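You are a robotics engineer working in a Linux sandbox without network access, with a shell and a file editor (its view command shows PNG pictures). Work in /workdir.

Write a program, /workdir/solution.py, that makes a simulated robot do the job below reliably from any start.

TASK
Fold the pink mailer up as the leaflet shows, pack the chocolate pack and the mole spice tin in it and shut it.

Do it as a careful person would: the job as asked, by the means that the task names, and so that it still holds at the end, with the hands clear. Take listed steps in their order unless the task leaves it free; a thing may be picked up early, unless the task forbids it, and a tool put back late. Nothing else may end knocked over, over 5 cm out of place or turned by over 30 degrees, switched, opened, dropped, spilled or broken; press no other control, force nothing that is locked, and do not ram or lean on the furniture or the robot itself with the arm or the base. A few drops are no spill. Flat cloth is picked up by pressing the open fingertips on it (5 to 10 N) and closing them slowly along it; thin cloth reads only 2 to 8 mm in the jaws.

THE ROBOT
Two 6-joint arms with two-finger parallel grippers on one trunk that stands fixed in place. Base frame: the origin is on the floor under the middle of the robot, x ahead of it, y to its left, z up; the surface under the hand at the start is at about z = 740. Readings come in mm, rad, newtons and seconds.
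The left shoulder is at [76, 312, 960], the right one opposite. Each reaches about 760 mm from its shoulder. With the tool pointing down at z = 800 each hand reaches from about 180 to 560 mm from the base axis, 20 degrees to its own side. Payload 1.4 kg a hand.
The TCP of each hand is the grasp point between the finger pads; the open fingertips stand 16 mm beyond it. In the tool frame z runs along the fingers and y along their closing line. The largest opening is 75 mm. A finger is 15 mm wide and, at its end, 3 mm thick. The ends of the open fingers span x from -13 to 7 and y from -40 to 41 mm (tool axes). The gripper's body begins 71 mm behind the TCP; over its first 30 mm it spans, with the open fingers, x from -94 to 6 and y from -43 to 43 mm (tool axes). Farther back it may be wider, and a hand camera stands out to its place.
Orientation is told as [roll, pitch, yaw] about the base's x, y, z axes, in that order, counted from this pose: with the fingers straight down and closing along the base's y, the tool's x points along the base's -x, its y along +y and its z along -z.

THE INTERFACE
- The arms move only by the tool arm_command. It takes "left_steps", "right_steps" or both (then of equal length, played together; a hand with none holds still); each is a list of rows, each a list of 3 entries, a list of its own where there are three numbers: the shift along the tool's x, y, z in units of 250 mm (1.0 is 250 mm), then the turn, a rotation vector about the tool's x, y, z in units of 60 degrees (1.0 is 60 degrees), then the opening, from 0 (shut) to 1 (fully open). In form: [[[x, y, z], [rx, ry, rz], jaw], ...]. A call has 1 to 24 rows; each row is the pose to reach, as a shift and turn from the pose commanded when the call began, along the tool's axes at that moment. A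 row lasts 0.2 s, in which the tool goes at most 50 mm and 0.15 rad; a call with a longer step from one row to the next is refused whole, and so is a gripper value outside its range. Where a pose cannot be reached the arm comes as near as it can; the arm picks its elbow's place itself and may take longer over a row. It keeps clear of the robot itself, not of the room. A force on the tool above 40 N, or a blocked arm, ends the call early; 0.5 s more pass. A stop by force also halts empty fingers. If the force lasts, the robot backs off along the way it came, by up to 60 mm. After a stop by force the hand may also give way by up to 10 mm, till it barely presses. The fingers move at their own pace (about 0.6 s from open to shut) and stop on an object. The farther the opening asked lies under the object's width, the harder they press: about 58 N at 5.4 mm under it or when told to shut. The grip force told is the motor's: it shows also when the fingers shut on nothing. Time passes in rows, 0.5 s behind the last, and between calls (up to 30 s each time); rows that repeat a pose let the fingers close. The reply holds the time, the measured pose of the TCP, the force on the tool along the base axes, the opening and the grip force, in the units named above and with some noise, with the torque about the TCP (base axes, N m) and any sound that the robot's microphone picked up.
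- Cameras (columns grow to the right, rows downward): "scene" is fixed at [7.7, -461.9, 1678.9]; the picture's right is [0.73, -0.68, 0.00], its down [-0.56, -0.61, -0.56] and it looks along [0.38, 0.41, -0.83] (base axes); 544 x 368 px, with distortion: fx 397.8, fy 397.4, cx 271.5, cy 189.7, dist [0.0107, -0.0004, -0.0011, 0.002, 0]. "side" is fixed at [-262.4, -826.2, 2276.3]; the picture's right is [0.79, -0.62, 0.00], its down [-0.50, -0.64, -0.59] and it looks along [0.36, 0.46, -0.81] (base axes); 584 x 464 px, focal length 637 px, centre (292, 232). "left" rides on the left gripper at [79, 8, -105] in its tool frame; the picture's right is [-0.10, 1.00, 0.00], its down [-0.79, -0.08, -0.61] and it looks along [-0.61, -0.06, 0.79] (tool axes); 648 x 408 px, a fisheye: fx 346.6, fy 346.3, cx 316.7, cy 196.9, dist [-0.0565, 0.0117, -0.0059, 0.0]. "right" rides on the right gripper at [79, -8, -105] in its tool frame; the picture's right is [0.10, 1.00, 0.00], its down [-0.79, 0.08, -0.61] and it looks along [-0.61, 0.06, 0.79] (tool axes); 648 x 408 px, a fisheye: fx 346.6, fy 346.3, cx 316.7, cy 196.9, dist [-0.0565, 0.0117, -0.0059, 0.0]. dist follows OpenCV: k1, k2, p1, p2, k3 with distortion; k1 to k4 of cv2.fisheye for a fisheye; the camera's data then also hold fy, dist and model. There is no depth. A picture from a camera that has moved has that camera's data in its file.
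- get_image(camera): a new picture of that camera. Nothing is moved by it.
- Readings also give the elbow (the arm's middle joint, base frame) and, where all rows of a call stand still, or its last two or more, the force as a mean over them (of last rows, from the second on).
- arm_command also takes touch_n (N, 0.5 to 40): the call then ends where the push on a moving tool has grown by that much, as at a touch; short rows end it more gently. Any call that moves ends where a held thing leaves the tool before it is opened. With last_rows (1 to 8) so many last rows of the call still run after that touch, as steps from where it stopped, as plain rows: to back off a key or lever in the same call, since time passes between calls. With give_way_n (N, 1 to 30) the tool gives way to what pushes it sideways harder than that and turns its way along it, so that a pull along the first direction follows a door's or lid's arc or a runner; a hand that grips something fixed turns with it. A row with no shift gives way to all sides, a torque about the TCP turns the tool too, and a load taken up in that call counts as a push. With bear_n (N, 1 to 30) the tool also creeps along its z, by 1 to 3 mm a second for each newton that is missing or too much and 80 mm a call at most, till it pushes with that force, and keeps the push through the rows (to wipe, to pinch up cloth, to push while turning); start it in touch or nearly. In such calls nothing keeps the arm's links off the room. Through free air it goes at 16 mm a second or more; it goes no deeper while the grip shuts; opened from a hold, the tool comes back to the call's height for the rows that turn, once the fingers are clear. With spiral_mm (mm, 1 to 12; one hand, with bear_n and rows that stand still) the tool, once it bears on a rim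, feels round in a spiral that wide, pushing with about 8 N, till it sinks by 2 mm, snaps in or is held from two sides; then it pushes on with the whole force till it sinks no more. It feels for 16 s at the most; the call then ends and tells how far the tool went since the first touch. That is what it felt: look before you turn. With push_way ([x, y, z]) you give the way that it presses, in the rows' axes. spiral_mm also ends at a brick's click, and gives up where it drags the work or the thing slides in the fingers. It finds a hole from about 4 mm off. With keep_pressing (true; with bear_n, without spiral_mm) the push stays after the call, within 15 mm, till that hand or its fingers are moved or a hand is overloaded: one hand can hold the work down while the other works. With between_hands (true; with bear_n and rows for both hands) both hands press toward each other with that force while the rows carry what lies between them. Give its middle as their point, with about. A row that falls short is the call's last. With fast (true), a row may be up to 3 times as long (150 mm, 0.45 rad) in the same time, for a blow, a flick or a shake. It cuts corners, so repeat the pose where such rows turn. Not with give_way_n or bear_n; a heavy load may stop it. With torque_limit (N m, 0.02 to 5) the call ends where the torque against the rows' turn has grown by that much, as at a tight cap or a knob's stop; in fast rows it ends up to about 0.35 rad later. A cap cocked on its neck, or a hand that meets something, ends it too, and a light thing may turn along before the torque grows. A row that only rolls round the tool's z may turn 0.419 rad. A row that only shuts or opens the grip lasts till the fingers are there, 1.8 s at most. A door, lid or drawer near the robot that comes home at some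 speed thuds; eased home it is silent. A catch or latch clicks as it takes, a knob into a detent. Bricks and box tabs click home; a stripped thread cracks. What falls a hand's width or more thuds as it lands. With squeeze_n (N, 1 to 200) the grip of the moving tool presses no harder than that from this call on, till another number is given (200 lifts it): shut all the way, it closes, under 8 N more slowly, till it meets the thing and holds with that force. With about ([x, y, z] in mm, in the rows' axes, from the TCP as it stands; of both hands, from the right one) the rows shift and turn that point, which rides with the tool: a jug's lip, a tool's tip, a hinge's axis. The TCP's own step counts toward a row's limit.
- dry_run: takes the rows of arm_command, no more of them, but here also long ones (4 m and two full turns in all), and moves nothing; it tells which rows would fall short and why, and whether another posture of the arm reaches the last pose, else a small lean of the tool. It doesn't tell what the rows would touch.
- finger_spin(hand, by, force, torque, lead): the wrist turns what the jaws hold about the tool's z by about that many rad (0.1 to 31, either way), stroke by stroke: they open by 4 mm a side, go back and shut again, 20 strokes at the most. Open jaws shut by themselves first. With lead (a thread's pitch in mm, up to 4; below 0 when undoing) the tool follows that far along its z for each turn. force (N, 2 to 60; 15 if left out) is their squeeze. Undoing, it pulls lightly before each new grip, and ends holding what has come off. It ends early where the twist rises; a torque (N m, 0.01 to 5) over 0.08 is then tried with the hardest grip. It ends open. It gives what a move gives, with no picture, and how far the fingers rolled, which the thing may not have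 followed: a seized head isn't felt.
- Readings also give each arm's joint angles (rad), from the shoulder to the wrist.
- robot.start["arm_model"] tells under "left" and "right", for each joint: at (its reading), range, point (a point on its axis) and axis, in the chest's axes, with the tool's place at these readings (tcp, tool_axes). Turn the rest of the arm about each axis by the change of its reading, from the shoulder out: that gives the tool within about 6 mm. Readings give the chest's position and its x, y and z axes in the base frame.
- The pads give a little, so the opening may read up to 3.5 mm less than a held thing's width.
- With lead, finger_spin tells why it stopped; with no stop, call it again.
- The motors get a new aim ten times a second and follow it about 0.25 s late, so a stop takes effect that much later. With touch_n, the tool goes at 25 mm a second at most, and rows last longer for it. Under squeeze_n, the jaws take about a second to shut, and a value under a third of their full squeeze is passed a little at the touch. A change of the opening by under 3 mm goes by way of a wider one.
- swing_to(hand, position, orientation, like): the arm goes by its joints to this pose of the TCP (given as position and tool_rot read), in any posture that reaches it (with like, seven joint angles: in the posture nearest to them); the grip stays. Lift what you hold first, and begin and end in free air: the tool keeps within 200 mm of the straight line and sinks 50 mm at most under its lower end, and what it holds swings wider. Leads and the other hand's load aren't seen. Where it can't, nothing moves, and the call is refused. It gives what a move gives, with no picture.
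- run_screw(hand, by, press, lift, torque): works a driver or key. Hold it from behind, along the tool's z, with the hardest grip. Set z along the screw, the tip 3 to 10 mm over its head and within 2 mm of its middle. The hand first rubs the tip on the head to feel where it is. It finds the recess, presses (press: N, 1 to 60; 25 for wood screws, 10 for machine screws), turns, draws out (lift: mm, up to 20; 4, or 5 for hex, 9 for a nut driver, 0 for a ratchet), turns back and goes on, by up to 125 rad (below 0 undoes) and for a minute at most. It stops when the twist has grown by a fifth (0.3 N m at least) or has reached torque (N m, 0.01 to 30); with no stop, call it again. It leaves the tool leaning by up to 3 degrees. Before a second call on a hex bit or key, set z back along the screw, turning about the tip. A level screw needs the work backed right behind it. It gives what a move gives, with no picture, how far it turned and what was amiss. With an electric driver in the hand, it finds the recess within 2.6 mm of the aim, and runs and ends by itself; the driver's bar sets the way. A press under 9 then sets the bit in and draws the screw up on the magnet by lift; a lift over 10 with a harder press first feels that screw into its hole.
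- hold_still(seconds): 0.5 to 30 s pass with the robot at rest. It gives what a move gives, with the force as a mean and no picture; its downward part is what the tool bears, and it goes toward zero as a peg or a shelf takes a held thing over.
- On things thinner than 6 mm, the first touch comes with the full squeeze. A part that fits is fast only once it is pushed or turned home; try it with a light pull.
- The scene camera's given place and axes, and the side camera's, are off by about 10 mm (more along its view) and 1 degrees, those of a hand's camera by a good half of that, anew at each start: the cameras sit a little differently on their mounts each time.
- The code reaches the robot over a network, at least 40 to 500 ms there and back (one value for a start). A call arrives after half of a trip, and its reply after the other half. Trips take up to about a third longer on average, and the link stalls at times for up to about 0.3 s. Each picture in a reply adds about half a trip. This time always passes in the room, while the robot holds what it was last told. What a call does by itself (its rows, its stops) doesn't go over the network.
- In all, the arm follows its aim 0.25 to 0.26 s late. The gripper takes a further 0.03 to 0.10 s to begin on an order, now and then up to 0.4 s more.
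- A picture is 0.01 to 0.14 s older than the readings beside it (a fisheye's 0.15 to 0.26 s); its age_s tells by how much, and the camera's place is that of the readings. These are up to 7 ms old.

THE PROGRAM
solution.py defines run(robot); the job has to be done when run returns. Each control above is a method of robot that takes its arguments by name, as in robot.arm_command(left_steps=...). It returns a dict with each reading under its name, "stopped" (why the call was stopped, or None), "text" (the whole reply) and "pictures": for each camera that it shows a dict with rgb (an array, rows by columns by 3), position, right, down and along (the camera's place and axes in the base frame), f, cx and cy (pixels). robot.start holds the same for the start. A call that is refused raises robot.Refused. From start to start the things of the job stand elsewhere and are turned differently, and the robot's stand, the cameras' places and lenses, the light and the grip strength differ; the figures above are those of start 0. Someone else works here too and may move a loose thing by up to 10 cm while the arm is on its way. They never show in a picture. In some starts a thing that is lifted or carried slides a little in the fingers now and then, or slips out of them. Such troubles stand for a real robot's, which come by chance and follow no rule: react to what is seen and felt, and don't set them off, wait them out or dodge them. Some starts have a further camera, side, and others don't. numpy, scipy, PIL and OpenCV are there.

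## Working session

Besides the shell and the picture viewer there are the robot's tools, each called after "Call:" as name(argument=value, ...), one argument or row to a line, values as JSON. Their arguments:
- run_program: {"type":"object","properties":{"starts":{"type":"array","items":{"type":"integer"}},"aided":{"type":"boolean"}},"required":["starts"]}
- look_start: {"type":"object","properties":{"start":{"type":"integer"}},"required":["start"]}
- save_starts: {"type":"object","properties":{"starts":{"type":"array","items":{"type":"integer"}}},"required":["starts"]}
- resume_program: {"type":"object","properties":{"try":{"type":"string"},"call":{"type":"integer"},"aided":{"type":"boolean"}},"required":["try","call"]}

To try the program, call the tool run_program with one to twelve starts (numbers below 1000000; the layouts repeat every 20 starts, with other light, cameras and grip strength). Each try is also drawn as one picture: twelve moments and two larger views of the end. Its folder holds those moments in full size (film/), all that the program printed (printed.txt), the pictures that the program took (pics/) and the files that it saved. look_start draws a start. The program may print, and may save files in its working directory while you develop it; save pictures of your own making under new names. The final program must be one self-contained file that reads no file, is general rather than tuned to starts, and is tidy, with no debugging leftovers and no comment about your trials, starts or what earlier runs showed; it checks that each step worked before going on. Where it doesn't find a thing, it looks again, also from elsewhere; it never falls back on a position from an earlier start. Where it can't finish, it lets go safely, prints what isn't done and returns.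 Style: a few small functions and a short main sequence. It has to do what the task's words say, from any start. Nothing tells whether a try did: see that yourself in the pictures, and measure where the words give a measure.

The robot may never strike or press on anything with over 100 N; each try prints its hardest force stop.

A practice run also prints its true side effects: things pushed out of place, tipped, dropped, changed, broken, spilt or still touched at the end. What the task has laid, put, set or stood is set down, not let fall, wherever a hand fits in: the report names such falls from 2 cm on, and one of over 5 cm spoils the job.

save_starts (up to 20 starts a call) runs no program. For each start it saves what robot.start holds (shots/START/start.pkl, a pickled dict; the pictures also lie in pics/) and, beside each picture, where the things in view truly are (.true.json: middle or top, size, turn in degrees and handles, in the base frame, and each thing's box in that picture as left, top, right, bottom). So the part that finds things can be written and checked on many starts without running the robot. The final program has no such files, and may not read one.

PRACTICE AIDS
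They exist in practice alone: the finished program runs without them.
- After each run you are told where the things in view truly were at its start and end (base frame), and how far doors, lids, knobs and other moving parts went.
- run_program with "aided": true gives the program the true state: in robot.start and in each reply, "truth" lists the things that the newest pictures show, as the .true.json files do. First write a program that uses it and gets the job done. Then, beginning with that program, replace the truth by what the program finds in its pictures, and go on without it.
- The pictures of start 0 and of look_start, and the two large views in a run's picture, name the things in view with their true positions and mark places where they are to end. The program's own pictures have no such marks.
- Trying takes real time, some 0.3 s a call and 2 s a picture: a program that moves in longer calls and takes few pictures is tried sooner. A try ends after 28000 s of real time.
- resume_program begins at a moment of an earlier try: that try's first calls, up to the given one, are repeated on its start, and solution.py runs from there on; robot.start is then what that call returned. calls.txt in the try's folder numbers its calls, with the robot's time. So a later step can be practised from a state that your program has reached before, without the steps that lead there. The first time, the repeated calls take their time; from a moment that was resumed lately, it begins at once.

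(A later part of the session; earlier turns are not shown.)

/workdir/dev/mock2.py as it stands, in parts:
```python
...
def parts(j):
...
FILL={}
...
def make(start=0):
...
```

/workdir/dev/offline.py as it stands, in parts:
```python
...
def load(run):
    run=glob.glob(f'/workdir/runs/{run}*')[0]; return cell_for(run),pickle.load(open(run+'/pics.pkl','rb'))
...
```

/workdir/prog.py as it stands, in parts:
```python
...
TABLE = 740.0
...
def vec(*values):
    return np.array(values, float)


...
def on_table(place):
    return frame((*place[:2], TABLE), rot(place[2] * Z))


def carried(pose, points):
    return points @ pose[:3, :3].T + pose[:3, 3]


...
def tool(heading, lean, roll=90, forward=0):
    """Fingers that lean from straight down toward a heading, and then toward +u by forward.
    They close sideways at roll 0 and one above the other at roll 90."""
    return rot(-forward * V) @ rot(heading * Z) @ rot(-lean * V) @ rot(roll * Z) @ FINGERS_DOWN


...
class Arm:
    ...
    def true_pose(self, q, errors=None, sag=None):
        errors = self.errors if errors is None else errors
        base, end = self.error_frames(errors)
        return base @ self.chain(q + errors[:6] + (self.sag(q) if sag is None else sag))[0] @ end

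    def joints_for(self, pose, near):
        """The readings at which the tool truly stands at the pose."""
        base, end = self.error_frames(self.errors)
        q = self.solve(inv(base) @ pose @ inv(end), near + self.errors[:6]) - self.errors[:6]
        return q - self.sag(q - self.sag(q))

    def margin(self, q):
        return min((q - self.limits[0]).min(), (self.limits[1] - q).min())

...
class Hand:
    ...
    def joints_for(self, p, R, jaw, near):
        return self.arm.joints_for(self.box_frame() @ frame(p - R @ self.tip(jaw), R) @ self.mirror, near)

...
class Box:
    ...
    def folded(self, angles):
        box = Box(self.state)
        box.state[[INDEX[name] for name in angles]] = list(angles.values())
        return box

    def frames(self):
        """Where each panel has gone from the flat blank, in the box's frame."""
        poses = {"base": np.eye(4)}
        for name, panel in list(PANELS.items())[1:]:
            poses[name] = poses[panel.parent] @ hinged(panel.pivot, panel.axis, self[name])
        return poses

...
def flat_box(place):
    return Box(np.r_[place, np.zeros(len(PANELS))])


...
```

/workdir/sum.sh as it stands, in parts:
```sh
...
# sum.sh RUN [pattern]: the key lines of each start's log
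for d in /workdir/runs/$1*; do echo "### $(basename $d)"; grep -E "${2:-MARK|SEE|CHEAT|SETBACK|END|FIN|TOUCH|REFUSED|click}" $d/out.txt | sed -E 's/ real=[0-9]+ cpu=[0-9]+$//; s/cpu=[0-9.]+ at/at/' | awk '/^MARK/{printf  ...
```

```bash
cd /workdir; grep -v sight runs/068_start12/out.txt | cut -c1-150 | awk '/MARK lift the back/{p=1} p' | grep -vE "look>rest|settle|release" | sed -E 's/ b [-0-9,]+//' | head -130
```

```text
MARK lift the back wall call=150 t=279 real=234 cpu=13
151 start_back_wall>hold: r -3.4,8.2,-0.4 e 3,-3,4 r1 F -2,0,24 j0 
152 raise_ear>scoop: l 81.8,140.3,9.7 e 0,-1,-1 r0 F -4,-1,3 j75 
157 raise_ear>scoop: l 81.6,130.8,3.9 e 0,-4,-5 r2 F 2,12,8 j75 
158 raise_ear>scoop: l 83.2,126.0,19.5 e -1,-10,9 r3 F 3,9,-1 j75 LBE=17 box=1,-1,-1
159 start_back_wall>raise_ear: l 82.7,140.1,27.1 e -1,0,-0 r0 F -2,-1,1 j75 LBE=2
160 start_back_wall>slide_under: l 82.2,146.3,8.3 e -1,0,-0 r0 F 0,1,2 j75 
  EXTRA ['stopped in row 6 (right hand): the force on the tool passed its limit at 40 N (the readings are from after the stop); the commanded pose is 
164 start_back_wall>slide_under: l 92.9,114.9,4.7 e 1,-43,-6 r1 F 2,-2,-1 j75 box=-4,-12,-6
SETBACK stopped in row 6 (right hand): the force on the tool passed its limit at 40 N (the readings are from after the stop); the commanded pose is no
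165 attempt>back_off: l 73.9,202.4,126.8 e 1,0,3 r1 F 0,0,-1 j75 
166 attempt>back_off: r -5.2,48.2,124.7 e 3,-1,5 r1 F -3,0,-2 j0 
  SEE q=0.80 cpu=0.7 at 332.3,-8.5,-1.2 err 0.4,0.1,-0.1 LBE=3
MARK lift the back wall call=171 t=317 real=267 cpu=13
172 start_back_wall>hold: r -3.1,8.0,-0.3 e 3,-3,4 r1 F -1,0,25 j0 box=0,0,0
173 raise_ear>scoop: l 80.8,140.4,8.1 e 1,-1,0 r1 F -4,0,2 j75 
179 raise_ear>scoop: l 81.1,130.0,4.2 e 1,-3,-6 r2 F 3,13,8 j75 
180 raise_ear>scoop: l 82.9,126.1,19.6 e -1,-10,9 r3 F 5,10,0 j75 LBE=19 box=1,0,-1
181 start_back_wall>raise_ear: l 82.7,140.0,25.9 e -1,0,1 r0 F 1,-1,1 j75 LBE=3
182 start_back_wall>slide_under: l 81.0,145.8,7.0 e 0,0,1 r0 F 0,1,3 j75 
187 start_back_wall>slide_under: l 96.0,74.2,3.5 e -2,-2,-6 r1 F -1,10,8 j75 BW=8 LBE=19 box=1,-1,-1
188 start_back_wall>fold: l 96.5,74.9,7.5 e -4,-1,-2 r1 F 6,2,-6 j75 BW=11 LBE=20
189 start_back_wall>fold: l 93.4,74.4,14.0 e -4,0,-0 r1 F 3,3,-5 j75 BW=20 LBE=22
190 start_back_wall>fold: l 89.0,74.0,20.1 e -4,0,1 r1 F 8,3,-6 j75 BW=31
191 start_back_wall>fold: l 79.9,72.9,27.0 e 0,1,0 r0 F 7,6,-4 j75 BW=47 LBE=20
192 start_back_wall>fold: l 69.8,73.2,31.4 e 3,1,1 r1 F 10,3,-5 j75 BW=60 lid=-6 LBE=19 LLW=-5 box=0,-2,0
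 dwell 
194 start_back_wall>fold: l 93.8,74.9,5.6 e -2,-1,1 r0 F -3,-1,3 j75 BW=28 lid=-1 LBE=10 LLW=-1
195 attempt>start_back_wall: l 78.7,148.5,69.0 e 0,-1,3 r1 F 0,0,-3 j75 BW=27 LBE=9
  SEE q=0.75 cpu=0.7 at 331.7,-10.4,-1.1 err -0.2,0.1,-0.0 BW=28 LBE=11(+2) LLW=-2
MARK make_room call=199 t=367 real=310 cpu=15
200 attempt>drag: l -8.8,122.5,4.0 e 1,-1,-0 r0 F -1,2,14 j0 | r -9.2,122.9,3.5 e 1,-1,-0 r0 F -2,0,9 j0 box=0,0,0
201 attempt>drag: l 38.3,134.4,4.4 e 4,-1,-1 r1 F -6,-1,7 j0 | r 41.8,114.4,4.0 e 6,-4,-0 r1 F -5,1,4 j0 BW=25 box=40,9,0
202 attempt>drag: l -7.5,135.9,58.8 e -1,1,3 r0 F 0,-2,-1 j0 | r -7.5,138.2,60.2 e -1,-1,1 r0 F 0,0,-1 j0 box=-11,-2,-1
  SEE q=0.73 cpu=0.5 at 375.5,-2.1,-0.5 err 1.5,0.3,0.6 BW=25 TF=-2(-2) LBE=9 LLW=-4(-3)
MARK fold the back wall up call=205 t=382 real=323 cpu=15
207 fold_back_wall>hold: r -23.2,-9.0,-2.0 e 1,-1,6 r1 F -3,-1,19 j0 box=-1,0,-1
208 fold_back_wall>swing_back_wall: l 148.9,70.6,18.9 e 1,-3,1 r0 F -5,3,2 j0 BW=30 LLW=4 LWT=0 ROW=1 box=-1,-3,-4
209 swing_back_wall>fold: l 137.8,68.5,45.4 e 2,-1,3 r1 F 4,2,-6 j0 BW=41 lid=0 LLW=11 box=0,-4,-6
210 swing_back_wall>fold: l 122.0,66.8,71.8 e 0,1,0 r1 F 3,2,-4 j0 BW=48 lid=1 LLW=28 box=1,-6,-7
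211 swing_back_wall>fold: l 95.9,67.1,86.0 e 1,1,1 r1 F 3,1,-3 j0 BW=68 lid=3 LLW=16
212 swing_back_wall>fold: l 66.8,68.0,91.7 e 2,0,2 r0 F 7,1,-2 j0 BW=87 LLW=12
213 swing_back_wall>fold: l 40.9,67.6,89.4 e 1,0,2 r1 F 7,0,-2 j0 BW=105 LLW=11
214 swing_back_wall>fold: l 16.0,69.1,77.7 e 0,-1,5 r1 F 5,1,-0 j0 BW=122 lid=5 LBE=2 LWT=1 RFE=1 box=0,-6,-7
215 swing_back_wall>fold: l -0.8,70.8,63.3 e -4,-3,4 r2 F 6,2,1 j0 BW=136 lid=6 LBE=-2
216 swing_back_wall>fold: l -6.7,69.6,58.4 e -9,-2,-4 r3 F 9,9,8 j0 BW=141 lid=0 LBE=-12
 dwell BW=142 lid=-1 LBE=-14 box=0,-7,-7
218 swing_back_wall>fold: l 102.0,65.9,86.1 e 0,2,-2 r0 F -6,0,3 j0 BW=82 lid=1 LBE=-1 RBE=-1 ROW=0
219 fold_back_wall>swing_back_wall: l 39.8,223.5,108.5 e 0,2,1 r0 F 4,2,-2 j0 
221 attempt>fold_back_wall: r -24.6,109.6,80.2 e 0,0,-0 r0 F -3,2,0 j0 
  SEE q=0.83 cpu=0.7 at 375.6,-9.7,-6.5 err 0.7,-0.4,0.6 BW=81 lid=3(+2) LLW=6(-5)
MARK make_room call=224 t=426 real=363 cpu=16
225 attempt>drag: l -9.4,123.4,4.2 e 1,-1,-1 r1 F -2,1,10 j0 | r -8.3,123.4,3.4 e 0,-1,0 r0 F -1,1,9 j0 box=-1,0,-1
226 attempt>drag: l 28.0,137.1,4.6 e 3,-1,-1 r1 F -6,0,9 j0 | r 49.3,111.1,3.2 e 10,-5,0 r2 F -5,2,10 j0 box=38,12,2
227 attempt>drag: l -9.2,138.1,60.4 e 1,-1,1 r0 F 0,-1,-2 j0 | r -8.8,136.5,59.6 e 1,1,2 r0 F 2,0,-2 j0 box=-14,-2,-4
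  SEE q=0.78 cpu=0.5 at 416.5,-1.9,-3.4 err 0.5,0.3,0.7 BW=77(-5) lid=4(+2) LLW=9
MARK make_room call=230 t=441 real=375 cpu=17
231 attempt>drag: l -7.7,124.1,4.1 e 0,-2,-1 r1 F 0,1,11 j0 | r -9.2,123.0,2.8 e 1,-1,1 r1 F -1,3,12 j0 box=0,0,-1
232 attempt>drag: l -2.3,127.5,4.4 e 0,-4,-1 r1 F -6,1,9 j0 | r 2.3,124.9,3.0 e 10,-5,1 r2 F -7,2,9 j0 box=5,0,0
233 attempt>drag: l -8.8,137.6,58.6 e 1,-1,3 r0 F 0,0,-2 j0 | r -7.6,136.7,58.6 e 0,0,3 r0 F 1,0,-2 j0 box=-9,-2,-3
  SEE q=0.79 cpu=0.4 at 422.0,-1.4,-2.6 err 1.0,0.9,0.5 BW=77(-5) lid=4(+3) LLW=10
MARK fold the front wall up call=236 t=454 real=385 cpu=17
237 fold_front_wall>hold: r 14.2,-6.8,-1.5 e 4,-3,5 r1 F -2,4,24 j0 BW=78 box=-1,-1,-1
238 raise_ear>scoop: l -78.2,138.9,9.2 e 0,0,-1 r1 F 0,-1,2 j75 
244 raise_ear>scoop: l -79.5,131.6,4.0 e 1,-5,-6 r2 F 3,13,8 j75 
245 raise_ear>scoop: l -78.9,129.0,18.8 e 1,-12,8 r4 F 4,10,-1 j75 LFE=17 box=-1,-1,-1
246 fold_front_wall>raise_ear: l -77.7,141.5,25.5 e 0,-2,1 r1 F -3,-2,1 j75 LFE=2
247 fold_front_wall>slide_under: l -98.7,144.5,8.3 e 0,0,-0 r0 F 0,0,1 j75 
251 fold_front_wall>slide_under: l -104.6,70.9,2.5 e 6,-1,-1 r1 F -4,11,9 j75 BW=76 lid=0 box=34,-16,22
252 fold_front_wall>fold: l -101.9,70.4,13.8 e 4,0,-1 r1 F -3,3,-4 j75 LFE=14
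253 fold_front_wall>fold: l -94.8,69.5,25.1 e 1,0,-1 r1 F -9,5,-0 j75 LFE=26
254 fold_front_wall>fold: l -60.5,74.4,40.8 e -28,-4,-7 r7 F 1,0,-2 j75 FW=1 LFE=8 box=33,-14,22
255 fold_front_wall>fold: l -65.0,75.7,40.5 e -14,-6,1 r4 F -1,-1,-0 j65 LOW=1 box=30,-12,22
256 fold_front_wall>fold: l -64.3,74.0,42.0 e -5,-4,5 r2 F -1,-1,-2 j54 
257 fold_front_wall>fold: l -57.0,72.6,45.8 e 0,-3,4 r1 F 1,0,-3 j42 
258 fold_front_wall>fold: l -46.6,72.6,45.4 e 2,-3,4 r1 F 0,0,-1 j32 
259 fold_front_wall>fold: l -34.6,71.1,41.4 e 3,-1,4 r1 F -1,1,0 j23 box=29,-12,22
260 fold_front_wall>fold: l -25.3,70.8,33.1 e 6,-1,5 r1 F -3,1,1 j16 box=29,-11,22
261 fold_front_wall>fold: l -20.0,71.1,21.6 e 9,-1,7 r2 F -2,1,3 j10 
 dwell 
263 fold_front_wall>fold: l -76.7,69.4,41.1 e -1,1,1 r1 F 0,-1,3 j10 
264 attempt>fold_front_wall: l -89.4,180.6,86.1 e -1,-1,2 r1 F 0,-2,-2 j0 
  SEE q=0.87 cpu=0.7 at 447.6,-11.0,20.6 err 0.7,0.8,0.7 BW=75 lid=3(+2) LFE=8 LLW=9
MARK make_room call=268 t=516 real=442 cpu=19
269 attempt>drag: l -7.9,123.4,4.1 e 0,-1,-1 r1 F 1,1,12 j0 | r -9.8,121.3,2.9 e 2,1,1 r0 F -2,-1,9 j0 box=-1,0,-1
270 attempt>drag: l 19.2,135.1,4.2 e 4,-2,-1 r2 F -6,2,10 j0 | r -54.4,94.5,3.4 e -9,0,0 r2 F 5,3,7 j0 box=-5,11,-12
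271 attempt>drag: l -11.1,135.2,61.1 e 3,2,0 r1 F 3,-1,-3 j0 | r -9.0,139.3,60.7 e 1,-2,1 r0 F 1,-1,-2 j0 box=9,-3,9
  SEE q=0.85 cpu=0.5 at 439.9,-2.7,8.9 err 0.9,-0.0,0.0 BW=74(-2) lid=3(+3) LFE=8 LLW=9
MARK make_room call=274 t=531 real=454 cpu=19
275 attempt>drag: l -8.4,123.2,4.2 e 0,-1,-1 r1 F 1,2,12 j0 | r -10.5,122.7,3.0 e 2,-1,1 r1 F -3,2,10 j0 box=-1,0,-0
276 attempt>drag: l -1.9,128.2,4.2 e 4,-2,-1 r2 F -6,1,11 j0 | r -25.6,116.9,3.1 e -11,-2,0 r3 F 6,3,7 j0 box=-4,2,-3
277 attempt>drag: l -8.8,135.2,60.1 e 1,2,1 r1 F -1,-1,-3 j0 | r -8.5,136.9,59.6 e 1,0,2 r0 F 1,0,-2 j0 box=6,-2,6
  SEE q=0.83 cpu=0.5 at 437.0,-1.2,6.1 err 1.0,0.4,0.2 BW=74(-2) lid=3(+3) LFE=8 LLW=10
MARK make_room call=280 t=545 real=464 cpu=20
281 attempt>drag: l -8.3,123.8,4.1 e 0,-2,-1 r0 F -1,1,12 j0 | r -8.9,123.2,2.9 e 1,-1,1 r0 F 3,1,10 j0 box=-1,0,-0
282 attempt>drag: l -3.8,127.4,4.4 e 2,-3,-1 r1 F -6,2,9 j0 | r -17.9,119.4,3.3 e -10,-1,0 r2 F 6,3,7 j0 box=-2,1,-2
283 attempt>drag: l -8.9,136.5,60.3 e 1,1,1 r0 F 0,0,-1 j0 | r -8.0,137.8,58.7 e 0,-1,3 r0 F 2,-1,-2 j0 box=5,-1,4
  SEE q=0.85 cpu=0.5 at 435.8,-0.1,4.5 err 0.7,0.4,0.6 BW=73(-2) lid=4(+3) LFE=8 LLW=10
MARK fold the front wall up call=286 t=558 real=473 cpu=20
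287 fold_front_wall>hold: r 14.4,-7.3,-1.4 e 4,-3,5 r1 F -3,3,22 j0 box=-1,0,-1
288 raise_ear>scoop: l -78.5,140.6,9.3 e 1,-2,-1 r1 F 0,-1,2 j75 
291 raise_ear>scoop: l -79.3,129.4,4.1 e 1,-2,-3 r2 F 1,7,8 j75 
292 raise_ear>scoop: l -77.8,119.3,27.0 e 0,-2,3 r1 F 2,1,-4 j75 LFE=38
293 fold_front_wall>raise_ear: l -77.4,140.2,28.4 e -1,0,1 r1 F -3,-1,1 j75 LFE=14
294 fold_front_wall>slide_under: l -99.0,145.6,11.6 e 0,-1,-1 r0 F 0,-1,-1 j75 
297 fold_front_wall>slide_under: l -97.2,73.5,2.7 e -2,-3,0 r1 F -2,11,3 j75 FW=10 LFE=20
298 fold_front_wall>fold: l -93.7,75.8,8.9 e -5,-6,6 r2 F 0,0,-10 j75 FW=12 LFE=24 box=-1,0,-1/t1
299 fold_front_wall>fold: l -91.7,75.3,19.3 e -2,-5,7 r3 F -2,2,-10 j75 FW=14 LFE=26 LOW=1 ROW=1 box=-1,0,-1/t5
300 fold_front_wall>fold: l -89.1,75.7,27.3 e 2,-6,9 r3 F -6,4,-11 j75 FW=16 LFE=27 ROW=2 box=0,1,-1/t8
301 fold_front_wall>fold: l -75.6,74.9,38.4 e -3,-5,5 r2 F -6,3,-9 j65 FW=55 LFE=26 box=0,1,-1/t6
  EXTRA ['stopped in row 3 (right hand): the force on the tool passed its limit at 40 N (the readings are from after the stop); the commanded pose is 
302 fold_front_wall>fold: l -71.4,73.8,42.9 e 3,-4,6 r1 F -1,1,2 j53 FW=75 BW=75 LFE=18 LOW=0 ROW=0 box=3,1,-2
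SETBACK stopped in row 3 (right hand): the force on the tool passed its limit at 40 N (the readings are from after the stop); the commanded pose is no
303 attempt>back_off: l -110.0,141.6,132.2 e -2,1,-2 r2 F 0,0,-3 j63 FW=42 BW=74 LFE=16 LLW=10 box=4,4,-4
304 attempt>back_off: r 2.5,52.5,121.4 e 6,-1,9 r3 F 0,0,-3 j0 box=2,3,-4
  SEE q=0.90 cpu=0.8 at 438.2,2.9,1.4 err 1.1,-0.5,0.6 FW=41 BW=73 lid=3(+3) LFE=17 LLW=10
MARK fold the front wall up call=309 t=603 real=511 cpu=22
310 fold_front_wall>hold: r 14.4,-7.1,-1.9 e 4,-3,5 r1 F -1,3,25 j0 box=-1,1,-1
311 fold_front_wall>swing_front_wall: l -100.4,70.5,9.4 e 1,0,1 r0 F -1,3,3 j0 LFE=32
312 swing_front_wall>fold: l -94.5,71.4,22.9 e -1,-1,2 r1 F 0,-1,-4 j0 FW=48 LFE=38
313 swing_front_wall>fold: l -84.9,72.6,34.1 e -3,-3,2 r2 F -3,0,-6 j0 FW=65 LFE=33
314 swing_front_wall>fold: l -69.8,74.4,41.7 e -7,-4,3 r2 F -4,1,-6 j0 FW=83 LFE=23 LWT=0 box=0,0,-1
315 swing_front_wall>fold: l -55.2,76.0,47.6 e -8,-6,3 r3 F -7,1,-1 j0 FW=98 LFE=18 box=0,1,-1
316 swing_front_wall>fold: l -50.9,72.8,48.3 e 3,-3,4 r1 F -9,9,4 j0 FW=104 LFE=17 LOW=-2 LWT=2 ROW=1 box=0,1,-1/t1
317 swing_front_wall>fold: l -41.5,66.9,46.9 e 10,3,1 r3 F -11,7,3 j0 FW=116 LFE=16 LOW=-6 LWT=5 RFE=0 ROW=2 box=0,1,-1/t2
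318 swing_front_wall>fold: l -17.2,69.1,37.9 e -1,1,1 r1 F -8,4,9 j0 FW=140 LFE=-10 LOW=0 LWT=1 RFE=-10 ROW=0 box=0,1,-1
319 swing_front_wall>fold: l -13.9,65.7,30.0 e 6,4,-4 r2 F -10,10,15 j0 FW=150 LFE=-35 RFE=-36
 dwell LFE=-37 RFE=-42
321 swing_front_wall>fold: l -72.5,67.7,55.6 e -8,2,-13 r4 F -1,3,9 j0 FW=88 LFE=-14 RFE=-21
322 fold_front_wall>swing_front_wall: l -89.5,189.2,93.3 e 0,1,2 r0 F 1,-1,-4 j0 FW=85 LFE=-12
```

```bash
cd /workdir; for s in 2 3 5; do echo "## $s"; grep -v sight runs/068_start$s/out.txt | awk '/MARK fold the back/{p=1} p' | grep -B1 -A1 -E "dwell" | grep -v '^--' | sed -E 's/ b [-0-9,]+//' | cut -c1-150 | head -12;  grep -E "SEE|scoop: l.*E=|raise_ear: " runs/068_start$s/out.txt | awk '/LBE/{p=1} p' | sed -E 's/ b [-0-9,]+//; s/cpu=[0-9.]+ //' | cut -c1-140 | head -12; done
```

```text
## 2
178 swing_back_wall>fold: l -7.1,68.8,57.9 e -9,-1,-4 r2 F 8,11,7 j0 BW=141 lid=0 LBE=-12 box=0,-6,-5
 dwell lid=-1 LBE=-14 box=0,-7,-5
180 swing_back_wall>fold: l 103.2,67.0,87.9 e -1,1,-3 r0 F 0,0,0 j0 BW=82 lid=1 LBE=-2 RBE=-1 ROW=0
219 fold_front_wall>fold: l -20.8,65.9,30.1 e 10,4,-1 r3 F -11,5,16 j9 FW=144 LFE=-17 RFE=-20
 dwell LFE=-18 RFE=-22
221 fold_front_wall>fold: l -76.6,70.5,43.6 e -1,0,-1 r0 F 0,0,3 j10 FW=85 LFE=0 RFE=-9
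236 fold_ear>fold: l -34.1,58.6,14.2 e 3,-1,1 r0 F 2,1,-2 j0 LFE=151
 dwell LFE=152
238 fold_ear>fold: l -19.7,100.2,14.0 e -1,-1,1 r1 F 3,1,-3 j0 LFE=88
  SEE q=0.41 at 346.4,10.2,-2.5 err 0.2,-0.7,0.0 LBE=2(+2)
127 raise_ear>scoop: l 81.4,123.7,26.3 e 1,-8,5 r2 F 1,8,1 j75 LBE=28
128 start_back_wall>raise_ear: l 81.8,141.3,28.5 e 0,-1,1 r1 F -5,-2,3 j75 LBE=8
  SEE q=0.29 at 346.3,9.5,-2.9 err 0.0,-0.3,-0.4 BW=79(+50) lid=3(+4) LBE=13(+2) LLW=5(+7) RBE=-5(-5) RLW=-7(-7)
  SEE q=0.39 at 365.9,4.6,-1.0 err 1.7,-0.0,-0.4 BW=28(+2) lid=-3(-2) LBE=12 RBE=3(+3)
  SEE q=0.39 at 368.8,4.2,-0.5 err 1.6,0.6,0.0 BW=28(+2) lid=-4(-2) LBE=12 RBE=2(+2)
  SEE q=0.38 at 370.5,4.4,-0.1 err 1.3,0.8,0.4 BW=29(+2) lid=-4(-2) LBE=12 RBE=2(+2)
  SEE q=0.38 at 374.1,3.0,0.1 err 0.9,0.5,-0.4 BW=28 lid=-2 LBE=13(+2) RBE=2(+2)
  SEE q=0.39 at 373.4,-3.9,-4.9 err 0.3,0.5,-0.4 BW=83(+2) TF=2(+2) LFE=3(+2) LBE=10(+12) LLW=-1(-12)
  SEE q=0.38 at 413.2,1.8,-4.5 err 1.0,0.7,0.1 BW=80(-2) lid=5(+4) TF=2(+2) LLW=11 RBE=2(+3) RLW=-5(-5)
  SEE q=0.79 at 418.2,0.9,-4.1 err 1.0,-0.2,-0.5 BW=77(-5) lid=3 LLW=10 RLW=3(+3)
204 raise_ear>scoop: l -79.6,127.5,23.0 e 2,-10,6 r2 F 2,10,0 j75 LFE=25
## 3
165 swing_back_wall>fold: l -7.6,70.3,57.3 e -8,-2,-3 r2 F 8,9,6 j0 BW=140 lid=2 LBE=-10 box=1,-5,-6
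 dwell BW=141 lid=0 LBE=-14 box=0,-5,-5
167 swing_back_wall>fold: l 101.7,68.4,82.4 e 1,0,2 r0 F -3,0,-0 j0 BW=81 lid=1 LBE=-2 LLW=10 RBE=-1 ROW=0
260 swing_front_wall>fold: l -15.3,63.7,28.8 e 7,6,-3 r3 F -10,2,11 j0 FW=146 LFE=-26 RFE=-26
 dwell FW=147 LFE=-28 RFE=-28
262 swing_front_wall>fold: l -76.2,67.6,51.8 e -5,2,-9 r3 F -2,3,8 j0 FW=84 LFE=-4 RFE=-13
283 fold_ear>fold: l -33.4,58.2,14.1 e 2,0,1 r1 F 1,0,-2 j0 LFE=149
 dwell 
285 fold_ear>fold: l -20.0,98.7,14.1 e -1,0,1 r0 F -1,0,-0 j0 LFE=87
131 raise_ear>scoop: l 81.4,120.7,28.6 e 1,-7,5 r2 F 5,5,-1 j75 LBE=34
132 start_back_wall>raise_ear: l 81.8,138.9,31.5 e 0,-1,-0 r0 F -4,-1,1 j74 LBE=11
  SEE q=0.75 at 347.3,-0.8,-5.5 err 0.0,-0.1,-0.1 BW=30 LBE=14 LLW=-2
  SEE q=0.76 at 374.4,0.8,-3.4 err 1.2,-0.1,0.0 BW=28 LBE=14 LLW=-3
  SEE q=0.84 at 375.3,-4.1,-8.9 err 1.0,-0.1,-0.5 BW=80 lid=3(+2) LBE=10(+12) LLW=10
  SEE q=0.84 at 420.8,-0.2,-4.1 err 0.6,-0.4,0.3 BW=77(-5) lid=3 LBE=-2 LLW=10
184 raise_ear>scoop: l -78.5,125.0,25.1 e 1,-8,5 r2 F 1,6,1 j74 LFE=30
185 fold_front_wall>raise_ear: l -78.4,141.6,28.7 e 0,-2,1 r1 F -4,-2,2 j74 LFE=9
  SEE q=0.94 at 426.4,0.3,-7.7 err 0.2,-1.1,-0.3 FW=36 BW=74 lid=3(+2) LFE=12 LLW=10
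  SEE q=0.93 at 429.1,0.4,-5.7 err 0.8,-0.1,-0.3 FW=36 BW=74(-2) lid=3(+3) LFE=11 LLW=10
  SEE q=0.91 at 429.8,0.9,-5.5 err 1.6,-0.6,-0.1 FW=36 BW=74(-2) lid=3(+3) LFE=11 LLW=10
  SEE q=0.93 at 430.2,0.8,-5.1 err 0.9,-0.7,0.3 FW=36 BW=74(-2) lid=3(+3) LFE=11 LLW=10
## 5
158 swing_back_wall>fold: l -8.1,69.7,56.9 e -8,-2,-3 r2 F 8,8,8 j0 BW=140 lid=2 LBE=-11
 dwell BW=141 lid=1 LBE=-14
160 swing_back_wall>fold: l 101.2,68.0,85.0 e 1,0,-0 r0 F -6,-1,2 j0 BW=81 LBE=-2 LLW=9 RBE=-1 ROW=0
191 fold_front_wall>fold: l -25.3,67.6,28.1 e 15,2,3 r4 F -10,4,11 j10 FW=142 LFE=-13 RFE=-15
 dwell 
193 fold_front_wall>fold: l -77.1,70.4,44.2 e 0,0,0 r0 F 0,1,2 j10 FW=83 LFE=2 RFE=-1
208 fold_ear>fold: l -33.8,58.9,14.0 e 3,-1,1 r1 F 4,1,-2 j0 LFE=148
 dwell box=1,1,-0
210 fold_ear>fold: l -19.8,98.7,13.8 e -1,0,1 r1 F 0,0,0 j0 LFE=86
124 raise_ear>scoop: l 81.5,121.7,28.8 e 1,-6,4 r1 F 3,5,-2 j75 LBE=34
125 start_back_wall>raise_ear: l 82.2,141.7,31.5 e 0,-2,-0 r1 F 1,0,1 j75 LBE=12
  SEE q=0.76 at 349.1,14.1,-6.5 err -0.3,0.0,-0.4 BW=29 LBE=13 LLW=-3(-2)
  SEE q=0.75 at 379.0,5.3,-3.5 err 0.4,-0.3,-0.5 BW=28 TF=3(+3) LBE=13 LLW=-6(-5) RLW=-5(-5)
  SEE q=0.83 at 380.0,-1.0,-9.2 err -0.7,-0.6,-0.1 BW=81 lid=2 LLW=9
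  SEE q=0.83 at 422.3,1.6,-4.8 err -0.4,-0.7,0.3 BW=76(-5) lid=3(+2) LBE=-2 LLW=9
177 raise_ear>scoop: l -79.2,124.9,26.2 e 1,-8,4 r2 F 4,8,1 j75 LFE=32
178 fold_front_wall>raise_ear: l -77.6,141.6,29.4 e 0,-2,1 r1 F -4,-1,1 j75 LFE=10
  SEE q=0.87 at 423.7,3.7,-4.9 err 0.1,0.4,0.1 FW=83 BW=76 lid=2(+2) LFE=3 LLW=10
  SEE q=0.89 at 424.7,5.9,-4.8 err 0.1,-0.4,0.2 FW=77 BW=76 lid=3(+2) LFE=86 LLW=10 RIW=2(+2)
  SEE q=0.88 at 425.1,5.9,-4.8 err -0.5,-0.5,0.2 FW=77 BW=76 lid=2(+2) LFE=86 LLW=10 LIW=2(+2) RIW=2(+2)
  SEE q=0.89 at 425.1,6.5,-4.8 err -0.5,-0.8,0.2 FW=77 BW=76 LFE=86 LLW=10 LIW=2(+2) RIW=2(+2)
```

```bash
cd /workdir; cat src/b_vision.py
```

```text
# ---------------------------------------------------------------- the mailer

class Panel:
    """A panel of the flat blank. Its corners run anticlockwise; its first side is its crease."""

    def __init__(self, parent, corners):
        self.parent, self.corners = parent, np.array(corners, float)
        ends = np.c_[self.corners, np.full(len(corners), CARD / 2)]
        self.pivot, self.axis = ends[0], unit(ends[1] - ends[0])
        points, ways = [], []
        for a, b in zip(ends, np.roll(ends, -1, 0)):
            count = int(norm(b - a) / 7) + 2
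            points += list(np.linspace(a, b, count))
            ways += [unit(b - a)] * count
        self.points, self.ways = np.array(points), np.array(ways)

    def mirrored(self, parent, signs):
        return Panel(parent, np.roll(self.corners[::-1], 2, 0) * signs)

    def holds(self, point):
        return cv2.pointPolygonTest(self.corners.astype(np.float32), tuple(point[:2]), False) >= 0


def blank():
    ear = Panel("back", [(54.5, 85), (112, 85), (110, 108), (96, 132), (56, 132)])
    panels = {
        "base": Panel(None, [(-51.5, -88.2), (51.5, -88.2), (51.5, 88.2), (-51.5, 88.2)]),
        "front": Panel("base", [(-51.5, -85), (-51.5, 85), (-113.8, 85), (-113.8, -85)]),
        "back": Panel("base", [(51.5, 85), (51.5, -85), (114.7, -85), (114.7, 85)]),
        "lid": Panel("back", [(114.7, 76.7), (114.7, -76.7), (214.3, -76.7), (214.3, 76.7)]),
        "flap": Panel("lid", [(214.3, 72.4), (214.3, -72.4), (252, -72.4), (265, -66), (271.2, -53),
                              (271.2, 53), (265, 66), (252, 72.4)]),
    }
    left = {
        "front ear": ear.mirrored("front", (-1, 1)),
        "back ear": ear,
        "wing": Panel("lid", [(117, 76.7), (208, 76.7), (188.6, 131), (159, 131), (141, 118), (129, 107), (120, 92)]),
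        "outer": Panel("base", [(-52.8, 88.2), (52.8, 88.2), (52.8, 151.3), (-52.8, 151.3)]),
        "rim": Panel("left outer", [(-52.8, 151.3), (52.8, 151.3), (52.8, 158.1), (-52.8, 158.1)]),
        "inner": Panel("left rim", [(-48.6, 158.1), (48.6, 158.1), (45.6, 218.5), (-45.6, 218.5)]),
    }
    for name, panel in left.items():
        panels["left " + name] = panel
        panels["right " + name] = panel.mirrored(panel.parent.replace("left", "right"), (1, -1))
    for panel in panels.values():
        beyond = panel.points + 0.8 * np.cross(panel.ways, Z)
        panel.cut = np.array([not any(p.holds(point) for p in panels.values()) for point in beyond])
    return panels


PANELS = blank()
INDEX = {name: 3 + i for i, name in enumerate(PANELS)}
OWNER = np.concatenate([[i] * len(panel.points) for i, panel in enumerate(PANELS.values())])
POINTS, WAYS, CUT = (np.concatenate([getattr(p, key) for p in PANELS.values()]) for key in ("points", "ways", "cut"))


class Box:
    """The mailer's place on the table (x, y, yaw) and the angle of every crease."""

    def __init__(self, state):
        self.state = np.array(state, float)
        self.place = self.state[:3]

    def __getitem__(self, name):
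        return self.state[INDEX[name]]

    def folded(self, angles):
        box = Box(self.state)
        box.state[[INDEX[name] for name in angles]] = list(angles.values())
        return box

    def frames(self):
        """Where each panel has gone from the flat blank, in the box's frame."""
        poses = {"base": np.eye(4)}
        for name, panel in list(PANELS.items())[1:]:
            poses[name] = poses[panel.parent] @ hinged(panel.pivot, panel.axis, self[name])
        return poses

    def seen_from(self, camera):
        """The outlines' points, their directions and half the card's thickness, in a camera's frame."""
        poses = (inv(camera) @ on_table(self.place) @ np.array(list(self.frames().values())))[OWNER]
        R = poses[:, :3, :3]
        points = np.einsum("nij,nj->ni", R, POINTS) + poses[:, :3, 3]
        return points, np.einsum("nij,nj->ni", R, WAYS), R[:, :, 2] * CARD / 2


def flat_box(place):
    return Box(np.r_[place, np.zeros(len(PANELS))])


# ---------------------------------------------------------------- pictures

def sample(image, pixels, outside=0.0):
    return map_coordinates(image, [pixels[..., 1], pixels[..., 0]], order=1, cval=outside)


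def disc(size):
    return cv2.getStructuringElement(cv2.MORPH_ELLIPSE, (size, size))


class Picture:
    """A picture from a hand's fisheye camera, split into pink card, cut edges and the rest."""

    def __init__(self, hand, data):
        self.hand, self.jaw = hand, hand.opening()
        self.q = hand.joints(told_camera(data) @ inv(hand.arm.told_mount))
        self.focus, self.centre, self.dist = vec(data["f"], data["fy"]), vec(data["cx"], data["cy"]), data["dist"]
        self.rgb = cv2.GaussianBlur(data["rgb"].astype(np.float32), (0, 0), 0.7)
        self.locate()
        self.table = self.table_colour()
        tint = self.table / self.table.mean()
        self.colour = self.rgb / tint
        g = self.colour[..., 1]
        r, b = (np.where(self.rgb[..., i] > 250, np.maximum(self.colour[..., i], g), self.colour[..., i]) for i in (0, 2))
        total = r + g + b + 30
        room = np.clip(255 / tint[0] - g, 0, None) + np.clip(255 / tint[2] - g, 0, 0.035 * g)
        self.magenta = (r - 2 * g + b) * np.clip(0.13 * total / (room + 0.5), 1, 12)  # over-exposed card is paler
        self.pink = np.clip(self.magenta / (0.11 * total), 0, 1)
        dark, white = total < 0.55 * self.table.sum() + 30, (room < 3) | (self.rgb[..., 1] > 245)
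        hidden = (dark | white | (r - 2 * g + b > 0.3 * total)).astype(np.uint8)
        self.clear = 1.0 - cv2.dilate(cv2.morphologyEx(hidden, cv2.MORPH_OPEN, disc(9)), disc(5)).astype(np.float32)
        filled = cv2.morphologyEx(self.pink, cv2.MORPH_CLOSE, disc(11))
        self.face_gain = (filled - 0.5) * self.clear
        self.cut_gain = (0.2 * filled + 2 * (filled - self.pink)) * self.clear

    def locate(self):
        self.pose = self.hand.arm.true_pose(self.q) @ self.hand.arm.mount

    def table_colour(self):
        """The grey table as this camera shows it, from the least pink of the bright pixels that look at it."""
        pixels = np.mgrid[4:self.rgb.shape[1]:8, 4:self.rgb.shape[0]:8].reshape(2, -1).T
        x, y = self.on_plane(pixels, TABLE).T
        colours = self.rgb[pixels[:, 1], pixels[:, 0]]
        colours = colours[(np.abs(x - 420) < 220) & (np.abs(y) < 350) & (colours.min(1) > 85) & (colours.max(1) < 245)]
        if len(colours) < 60:
            return np.full(3, 150, np.float32)
        magenta = colours @ vec(1, -2, 1) / colours.mean(1)
        return np.median(colours[np.abs(magenta - np.quantile(magenta, 0.12, method="nearest")) < 0.05], 0)

    def stretch(self, angle):
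        return 1 + np.polyval([*self.dist[::-1], 0], np.minimum(angle, 1.2) ** 2)

    def project(self, points):
        side = np.hypot(points[..., 0], points[..., 1]) + 1e-9
        angle = np.arctan2(side, points[..., 2])
        return points[..., :2] * (angle * self.stretch(angle) / side)[..., None] * self.focus + self.centre

    def on_plane(self, pixels, z):
        """Where pixels look at a level plane."""
        flat = (pixels - self.centre) / self.focus
        angle = radius = norm(flat, axis=1)
        for _ in range(6):
            angle = radius / self.stretch(angle)
        rays = np.c_[unit(flat) * np.sin(angle)[:, None], np.cos(angle)] @ self.pose[:3, :3].T
        return self.pose[:2, 3] + rays[:, :2] * (z - self.pose[2, 3]) / np.minimum(rays[:, 2:], -1e-3)

    def render(self, points, half):
        """Paints the panels from far to near: their number on their faces, 255 on their cut edges."""
        toward = -np.sign((points * half).sum(1))[:, None] * half
        near, far = (np.int32(self.project(p) * 4) for p in (points + toward, points - toward * CUT[:, None]))
        depth = norm(points, axis=1)
        parts = [np.flatnonzero(OWNER == i) for i in range(len(PANELS))]
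        labels = np.zeros(self.pink.shape, np.uint8)
        for part in sorted(parts, key=lambda part: -depth[part].max()):
            cv2.fillPoly(labels, [far[part]], 255, shift=2)
            cv2.fillPoly(labels, [near[part]], int(OWNER[part[0]]) + 1, shift=2)
        return labels, toward

    def agreement(self, box):
        """How well a box explains the picture, and the most that it could."""
        points, _, half = box.seen_from(self.pose)
        labels = self.render(points, half)[0]
        faces, cuts = cv2.inRange(labels, 1, 254), cv2.inRange(labels, 255, 255)
        return sum(cv2.mean(gain, mask)[0] * cv2.countNonZero(mask)
                   for gain, mask in ((self.face_gain, faces), (self.cut_gain, cuts)))

    def edges(self, image, pixels, normals, reach):
        """Looks along the normals for the nearest strong fall in an image: its place and its height."""
        steps = np.arange(-reach - 1.5, reach + 1.6, 0.5)
        line = sample(image, pixels[:, None] + normals[:, None] * steps[:, None], np.nan)
        fall, steps = np.nan_to_num(line[:, :-4] - line[:, 4:]), steps[2:-2]
        rows = np.arange(len(fall))
        best = (fall * np.exp(-0.5 * (steps / reach) ** 2))[:, 1:-1].argmax(1) + 1
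        before, peak, after = (fall[rows, best + k] for k in (-1, 0, 1))
        along = steps[best] + np.clip(0.25 * (before - after) / np.minimum(before - 2 * peak + after, -1e-6), -0.5, 0.5)
        return pixels + normals * along[:, None], peak

    def normals(self, points, ways):
        pixels = self.project(points)
        return pixels, unit(self.project(points + ways) - pixels)[:, ::-1] * vec(1, -1)

    def match(self, box, camera, reach):
        """Pairs the outline points where pink should end with where it does end."""
        points, ways, half = box.seen_from(camera)
        labels, toward = self.render(points, half)
        pixels, normals = self.normals(points + toward, ways)
        sides = [map_coordinates(labels, (pixels + k * normals).T[::-1], order=0) for k in (-1.5, 1.5)]
        own, bare = [side == OWNER + 1 for side in sides], [side % 255 == 0 for side in sides]
        outward = 1.0 * (own[0] & bare[1]) - (own[1] & bare[0])
        used = np.flatnonzero(outward * (sample(self.clear, pixels) > 0.99))
        normals = normals[used] * outward[used, None]
        found, height = self.edges(self.magenta, pixels[used], normals, reach)
        beyond = np.minimum(*(sample(self.pink, found + k * normals) for k in (1.5, 3)))
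        good = (height > 8) & (beyond < 0.7) & (sample(self.clear, found) > 0.99)
        face = np.sign((toward * half).sum(1))[used, None]
        return used[good], face[good], found[good], normals[good], len(used)


def robust(errors, scale):
    return np.sign(errors) * scale * np.sqrt(np.log1p((errors / scale) ** 2))


def search(pictures, box, names, widest=32, finest=2):
    """Shifts the box and swings the named creases, in ever finer steps, to explain the pictures best."""
    def score(state):
        if np.abs(state[3:] - 60).max() > 95:
            return -np.inf
        return sum(picture.agreement(Box(state)) for picture in pictures) - np.abs(state - box.state)[3:].sum()

    state, best = box.state, score(box.state)
    moves = np.eye(len(state))[[0, 1, 2] + [INDEX[name] for name in names]]
    moves[2] /= 2
    for size in widest / 2.0 ** np.arange(np.log2(widest / finest) + 1):
        for _ in range(5):
            before = best
            for move in moves:
                for trial in (state + size * move, state - size * move):
                    value = score(trial)
                    if value > best + 2:
                        state, best = trial, value
                        break
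            if best == before:
                break
    return best, Box(state)


def refine(pictures, box, spread, camera_spread, reaches=(8, 4, 3)):
    """Fits the box and the cameras' poses to the edges, as far as the spreads let them move.
    Also gives the share of the expected edges that were found where they belong."""
    spreads = np.r_[spread, np.tile(np.repeat(camera_spread, 3), len(pictures))]
    free = np.flatnonzero(spreads)

    def unpack(x):
        change = np.zeros(len(spreads))
        change[free] = x * spreads[free]
        shifts = change[len(spread):].reshape(-1, 6)
        return Box(box.state + change[:len(spread)]), [p.pose @ shifted(s) for p, s in zip(pictures, shifts)]

    def misses(x):
        trial, cameras = unpack(x)
        for picture, camera, (used, face, found, normals, _) in zip(pictures, cameras, matches):
            points, _, half = trial.seen_from(camera)
            yield ((picture.project(points[used] + face * half[used]) - found) * normals).sum(1)

    x = np.zeros(len(free))
    for reach in reaches:
        trial, cameras = unpack(x)
        matches = [picture.match(trial, camera, reach) for picture, camera in zip(pictures, cameras)]
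        x = least_squares(lambda x: np.r_[robust(np.concatenate(list(misses(x))), reach / 4), x], x, max_nfev=5).x
    hits = sum((np.abs(miss) < 1.5).sum() for miss in misses(x))
    return *unpack(x), hits / max(40, sum(match[-1] for match in matches))


def finger_outline(jaw):
    """Points on the edges of the fingers' flat faces, and the way out from them, in the tool's frame."""
    z = np.r_[np.arange(12, -11, -2.0), np.arange(-18, -49, -3.0)]
    slope = np.where(z > -13, 0.166, 0.404)
    y = jaw / 2 + np.where(z > -13, 2.27 + (12 - z) * slope, 8.68 - (18 + z) * slope)
    points = np.r_[np.c_[np.full(len(z), 7), y, z], [(7, jaw / 2 + 0.8, 15)] * 4]
    out = np.r_[unit(V + np.outer(slope, Z)), [Z] * 4]
    return np.r_[points, points * (1, -1, 1)], np.r_[out, out * (1, -1, 1)]


def fit_mount(pictures, told):
    """Where the camera sits on the gripper, from where it sees the fingers."""
    def misses(x):
        view = inv(told @ shifted(x))
        return np.concatenate([((picture.project(carried(view, points)) - found) * normals).sum(1)
                               for picture, points, found, normals in matches])

    x, spread = np.zeros(6), vec(20, 20, 20, 1, 0.4, 1)
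    for reach in (22, 12, 5, 4):
        view, matches = inv(told @ shifted(x)), []
        for picture in pictures:
            points, out = finger_outline(picture.jaw)
            seen, out = carried(view, points), out @ view[:3, :3].T
            pixels, normals = picture.normals(seen, np.cross(out, view[:3, 0]))
            normals *= np.sign(((picture.project(seen + out) - pixels) * normals).sum(1))[:, None]
            found, height = picture.edges(-picture.rgb[..., 0], pixels, normals, reach)
            matches.append((picture, points[height > 20], found[height > 20], normals[height > 20]))
        x = least_squares(lambda x: np.r_[robust(misses(x), max(0.5, reach / 8)), x / spread], x).x
    return told @ shifted(x)


Thing = namedtuple("Thing", "name side length width hues spot")
HEIGHT = 20
CHOCOLATE = Thing("chocolate pack", "left", 85, 48, (0.45, 0.9), (555, 312))
TIN = Thing("spice tin", "right", 55, 55, (-0.2, 0.3), (545, -255))


def find_thing(picture, thing, floor=0):
    """Where a thing stands at the height floor: its middle and the heading of its length, or None."""
    r, g, b = cv2.split(picture.colour)
    warmth, hue = (r - b) / (r + g + b + 30), (g - b) / np.maximum(r - b, 1)
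    own = (warmth > 0.24) & (hue > thing.hues[0]) & (hue < thing.hues[1])
    mask = cv2.morphologyEx(np.uint8((warmth > 0.16) & (hue < thing.hues[1])), cv2.MORPH_CLOSE, disc(3))
    best, place = 22, None
    for contour in cv2.findContours(mask, cv2.RETR_EXTERNAL, cv2.CHAIN_APPROX_NONE)[0]:
        pixels = contour[:, 0]
        if len(pixels) < 30 or own[cv2.fillPoly(0 * mask, [pixels], 1) > 0].mean() < 0.1:
            continue
        low, high = (cv2.convexHull(np.float32(picture.on_plane(pixels, TABLE + floor + z))) for z in (0, HEIGHT))
        area, footprint = cv2.intersectConvexConvex(low, high)  # what the outline covers both at its foot and its top
        if area > 0.55 * thing.length * thing.width:
            (x, y), sides, heading = cv2.minAreaRect(footprint)
            miss = abs(max(sides) - thing.length) + abs(min(sides) - thing.width)
            if miss < best and 150 < x < 780 and abs(y) < 600:
                best, place = miss, vec(x, y, heading + 90 * (sides[1] > sides[0]))
    return place
```

```bash
cd /workdir
cat dev/offline.py; ls runs/068_start2/*.state; cat > /tmp/a.py <<'E'
import sys; sys.path.insert(0,'/workdir/dev')
from mock2 import *
st=pickle.load(open(sorted(__import__('glob').glob('/workdir/runs/068_start5/*.state'),key=lambda f:int(f.split('/')[-1][:-6]))[-1],'rb')); c=st['cell']; h=c.left
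print(c.box.place, h.arm.limits, h.arm.points, h.arm.axes)
for p,R in (((0,190,55),tool(-72,52)),((76,165,55),tool(-95,55)),((76,115,15),tool(-95,55)),((20,85,15),tool(-85,55)),((37,60,15),tool(-62,55))):
    try: print(p,h.joints_for(vec(*p),R,0,h.last.q))
    except Setback: print(p,'no')
E
python3 /tmp/a.py; grep -B6 -m1 SETBACK runs/068_start5/out.txt | cut -c1-160
```

```text
"""rebuilds Picture objects from a run's pics.pkl"""
import sys,pickle,glob; sys.path.insert(0,'/workdir'); sys.path.insert(0,'/workdir/dev')
from prog import *
from PIL import Image
np.set_printoptions(precision=1,suppress=True,linewidth=170)
class Dummy:
    class Refused(Exception): pass
    def __init__(s,start): s.start=start
def cell_for(run):
    n=int(run.split('start')[1]); d=glob.glob(f'/workdir/runs/*_start{n}/start.pkl')
    return Cell(Dummy(pickle.load(open(sorted(d)[-1],'rb'))))
def load(run):
    run=glob.glob(f'/workdir/runs/{run}*')[0]; return cell_for(run),pickle.load(open(run+'/pics.pkl','rb'))
def picture(c,e,cal=None):
    c.reply=e['reply']
    for h in c.hands: h.arm.errors,h.arm.mount=(cal or e['cal'])[h.name]
    return Picture(getattr(c,e['cam']),{**e['data'],'rgb':cv2.imdecode(e['data']['png'],1)})
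def overlay(p,box,camera=None,reach=3):
    camera=p.pose if camera is None else camera; im=np.clip(p.rgb,0,255).astype(np.uint8).copy(); pts,_,half=box.seen_from(camera); lab=p.render(pts,half)[0]
    e=cv2.morphologyEx(lab,cv2.MORPH_GRADIENT,np.ones((2,2)))>0; im[e]=(im[e]*.4+vec(0,150,150)).astype(np.uint8)
    for x,y in p.match(box,camera,reach)[2]: cv2.circle(im,(int(x+.5),int(y+.5)),1,(0,0,255),-1)
    return im
def grey(a): return np.repeat(np.clip(a*255,0,255).astype(np.uint8)[...,None],3,2)
def sheet(ims,cols=3,scale=.66,out='/tmp/m.png'):
    ims=[cv2.resize(i,None,fx=scale,fy=scale,interpolation=cv2.INTER_AREA) for i in ims]; ims+=[ims[0]*0]*(-len(ims)%cols)
    Image.fromarray(np.vstack([np.hstack(ims[i:i+cols]) for i in range(0,len(ims),cols)])).save(out)
runs/068_start2/122.state
runs/068_start2/143.state
runs/068_start2/149.state
runs/068_start2/155.state
runs/068_start2/161.state
runs/068_start2/167.state
runs/068_start2/186.state
runs/068_start2/192.state
runs/068_start2/198.state
runs/068_start2/226.state
runs/068_start2/244.state
runs/068_start2/250.state
runs/068_start2/256.state
runs/068_start2/32.state
runs/068_start2/48.state
runs/068_start2/55.state
[425.1   6.5  -4.8] [[-148.  -88.    2.  -88.    2. -118.]
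 [ 173.  118.  175.   88.  178.  118.]] [[  60.1  300.3  919.1]
 [  79.7  296.5  960. ]
 [ 108.1  291.  1222.4]
 [ 355.5  243.  1233.5]
 [ 394.6  235.5 1159.7]
 [ 355.9  242.9 1124.2]] [[ 0.   0.  -1. ]
 [ 0.2  1.   0. ]
 [ 0.2  1.   0. ]
 [ 0.2  1.   0. ]
 [ 1.  -0.2  0. ]
 [-0.   0.   1. ]]
(0, 190, 55) [ -5.8  43.7 101.7  26.4  39.9  11.2]
(76, 165, 55) no
(76, 115, 15) no
(20, 85, 15) [ 8.8 57.7 87.3 23.6 36.8 14.7]
(37, 60, 15) [ 12.3  49.1 112.  -21.3  48.   51.7]
206 fold_ear>fold: l -27.6,69.4,12.1 e 7,3,3 r1 F 2,0,-2 j0 FW=80 LFE=127
207 fold_ear>fold: l -33.1,61.3,13.9 e 5,0,1 r2 F 2,1,-1 j0 FW=77 LFE=144
208 fold_ear>fold: l -33.8,58.9,14.0 e 3,-1,1 r1 F 4,1,-2 j0 LFE=148
 dwell box=1,1,-0
210 fold_ear>fold: l -19.8,98.7,13.8 e -1,0,1 r1 F 0,0,0 j0 LFE=86
211 fold_ears>fold_ear: l 1.7,190.2,54.9 e -2,0,0 r0 F -4,-2,2 j0 
SETBACK a pose is out of reach ['<lambda>', 'fold_ears', 'fold_ear', 'to', 'joints_for']
```

```bash
cd /workdir; cat > /tmp/b.py <<'E'
import sys; sys.path.insert(0,'/workdir/dev')
from mock2 import *
m,c=make(0); h=c.right; pp=parts(0)
def test(x,p,R):
    c.box=flat_box((x,0,0))
    try: q=h.joints_for(vec(*p,3.5),R,0,h.arm.home)
    except Setback: return None
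    P=h.arm.true_pose(q); I=inv(P); W=np.concatenate([carried(P,v[2]) for k,v in pp.items() if k[:3]!='tip'])
    table=W[:,2].min()-TABLE; body=np.maximum(W[:,0]-170,W[:,2]-845).min(); mg=h.arm.margin(q)
    if table<4 or body<8 or mg<4: return None
    for a in range(136,162,2):
        fr=c.box.folded({'back':a,'lid':5}).frames(); X=np.concatenate([carried(I@on_table(c.box.place)@fr[n],FILL[n]) for n in('back','lid','flap','right wing','left wing','right back ear')])
        if min((X@E[:,:3].T+E[:,3]).max(1).min() for k,(v,E,_) in pp.items())<3: break
    return a-2,round(table),round(body),round(mg)
print(test(385,(-22,-10),tool(0,51,-90)),test(400,(-22,-10),tool(0,56,-90)),test(430,(-22,-10),tool(0,56,-90)))
out=[]
for x in (385,410):
  for p in ((-22,-10),(-22,60),(-22,80),(0,80),(-22,120),(0,120),(20,120)):
    for head in (0,-30,-60,-90,-110):
        for lean in (45,52,58):
            for roll in (90,-90):
                r=test(x,p,tool(head,lean,roll))
                if r and r[0]>=144: out.append((r,x,p,head,lean,roll))
for o in sorted(out,key=lambda o:(o[1],o[2],-o[0][0])): 
    if o[0][0]>=148 and o[2][1]<100 or o[0][0]>=158 and o[2]==(0,120): print(o)
E
python3 /tmp/b.py
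```

```text
(136, 17, 9, 43) (140, 10, 10, 39) (140, 10, 40, 41)
((158, 16, 67, 35), 385, (0, 120), -60, 52, 90)
((158, 7, 64, 34), 385, (0, 120), -60, 58, 90)
((158, 7, 73, 8), 410, (0, 120), -30, 58, 90)
((158, 16, 92, 42), 410, (0, 120), -60, 52, 90)
((158, 7, 89, 40), 410, (0, 120), -60, 58, 90)
```

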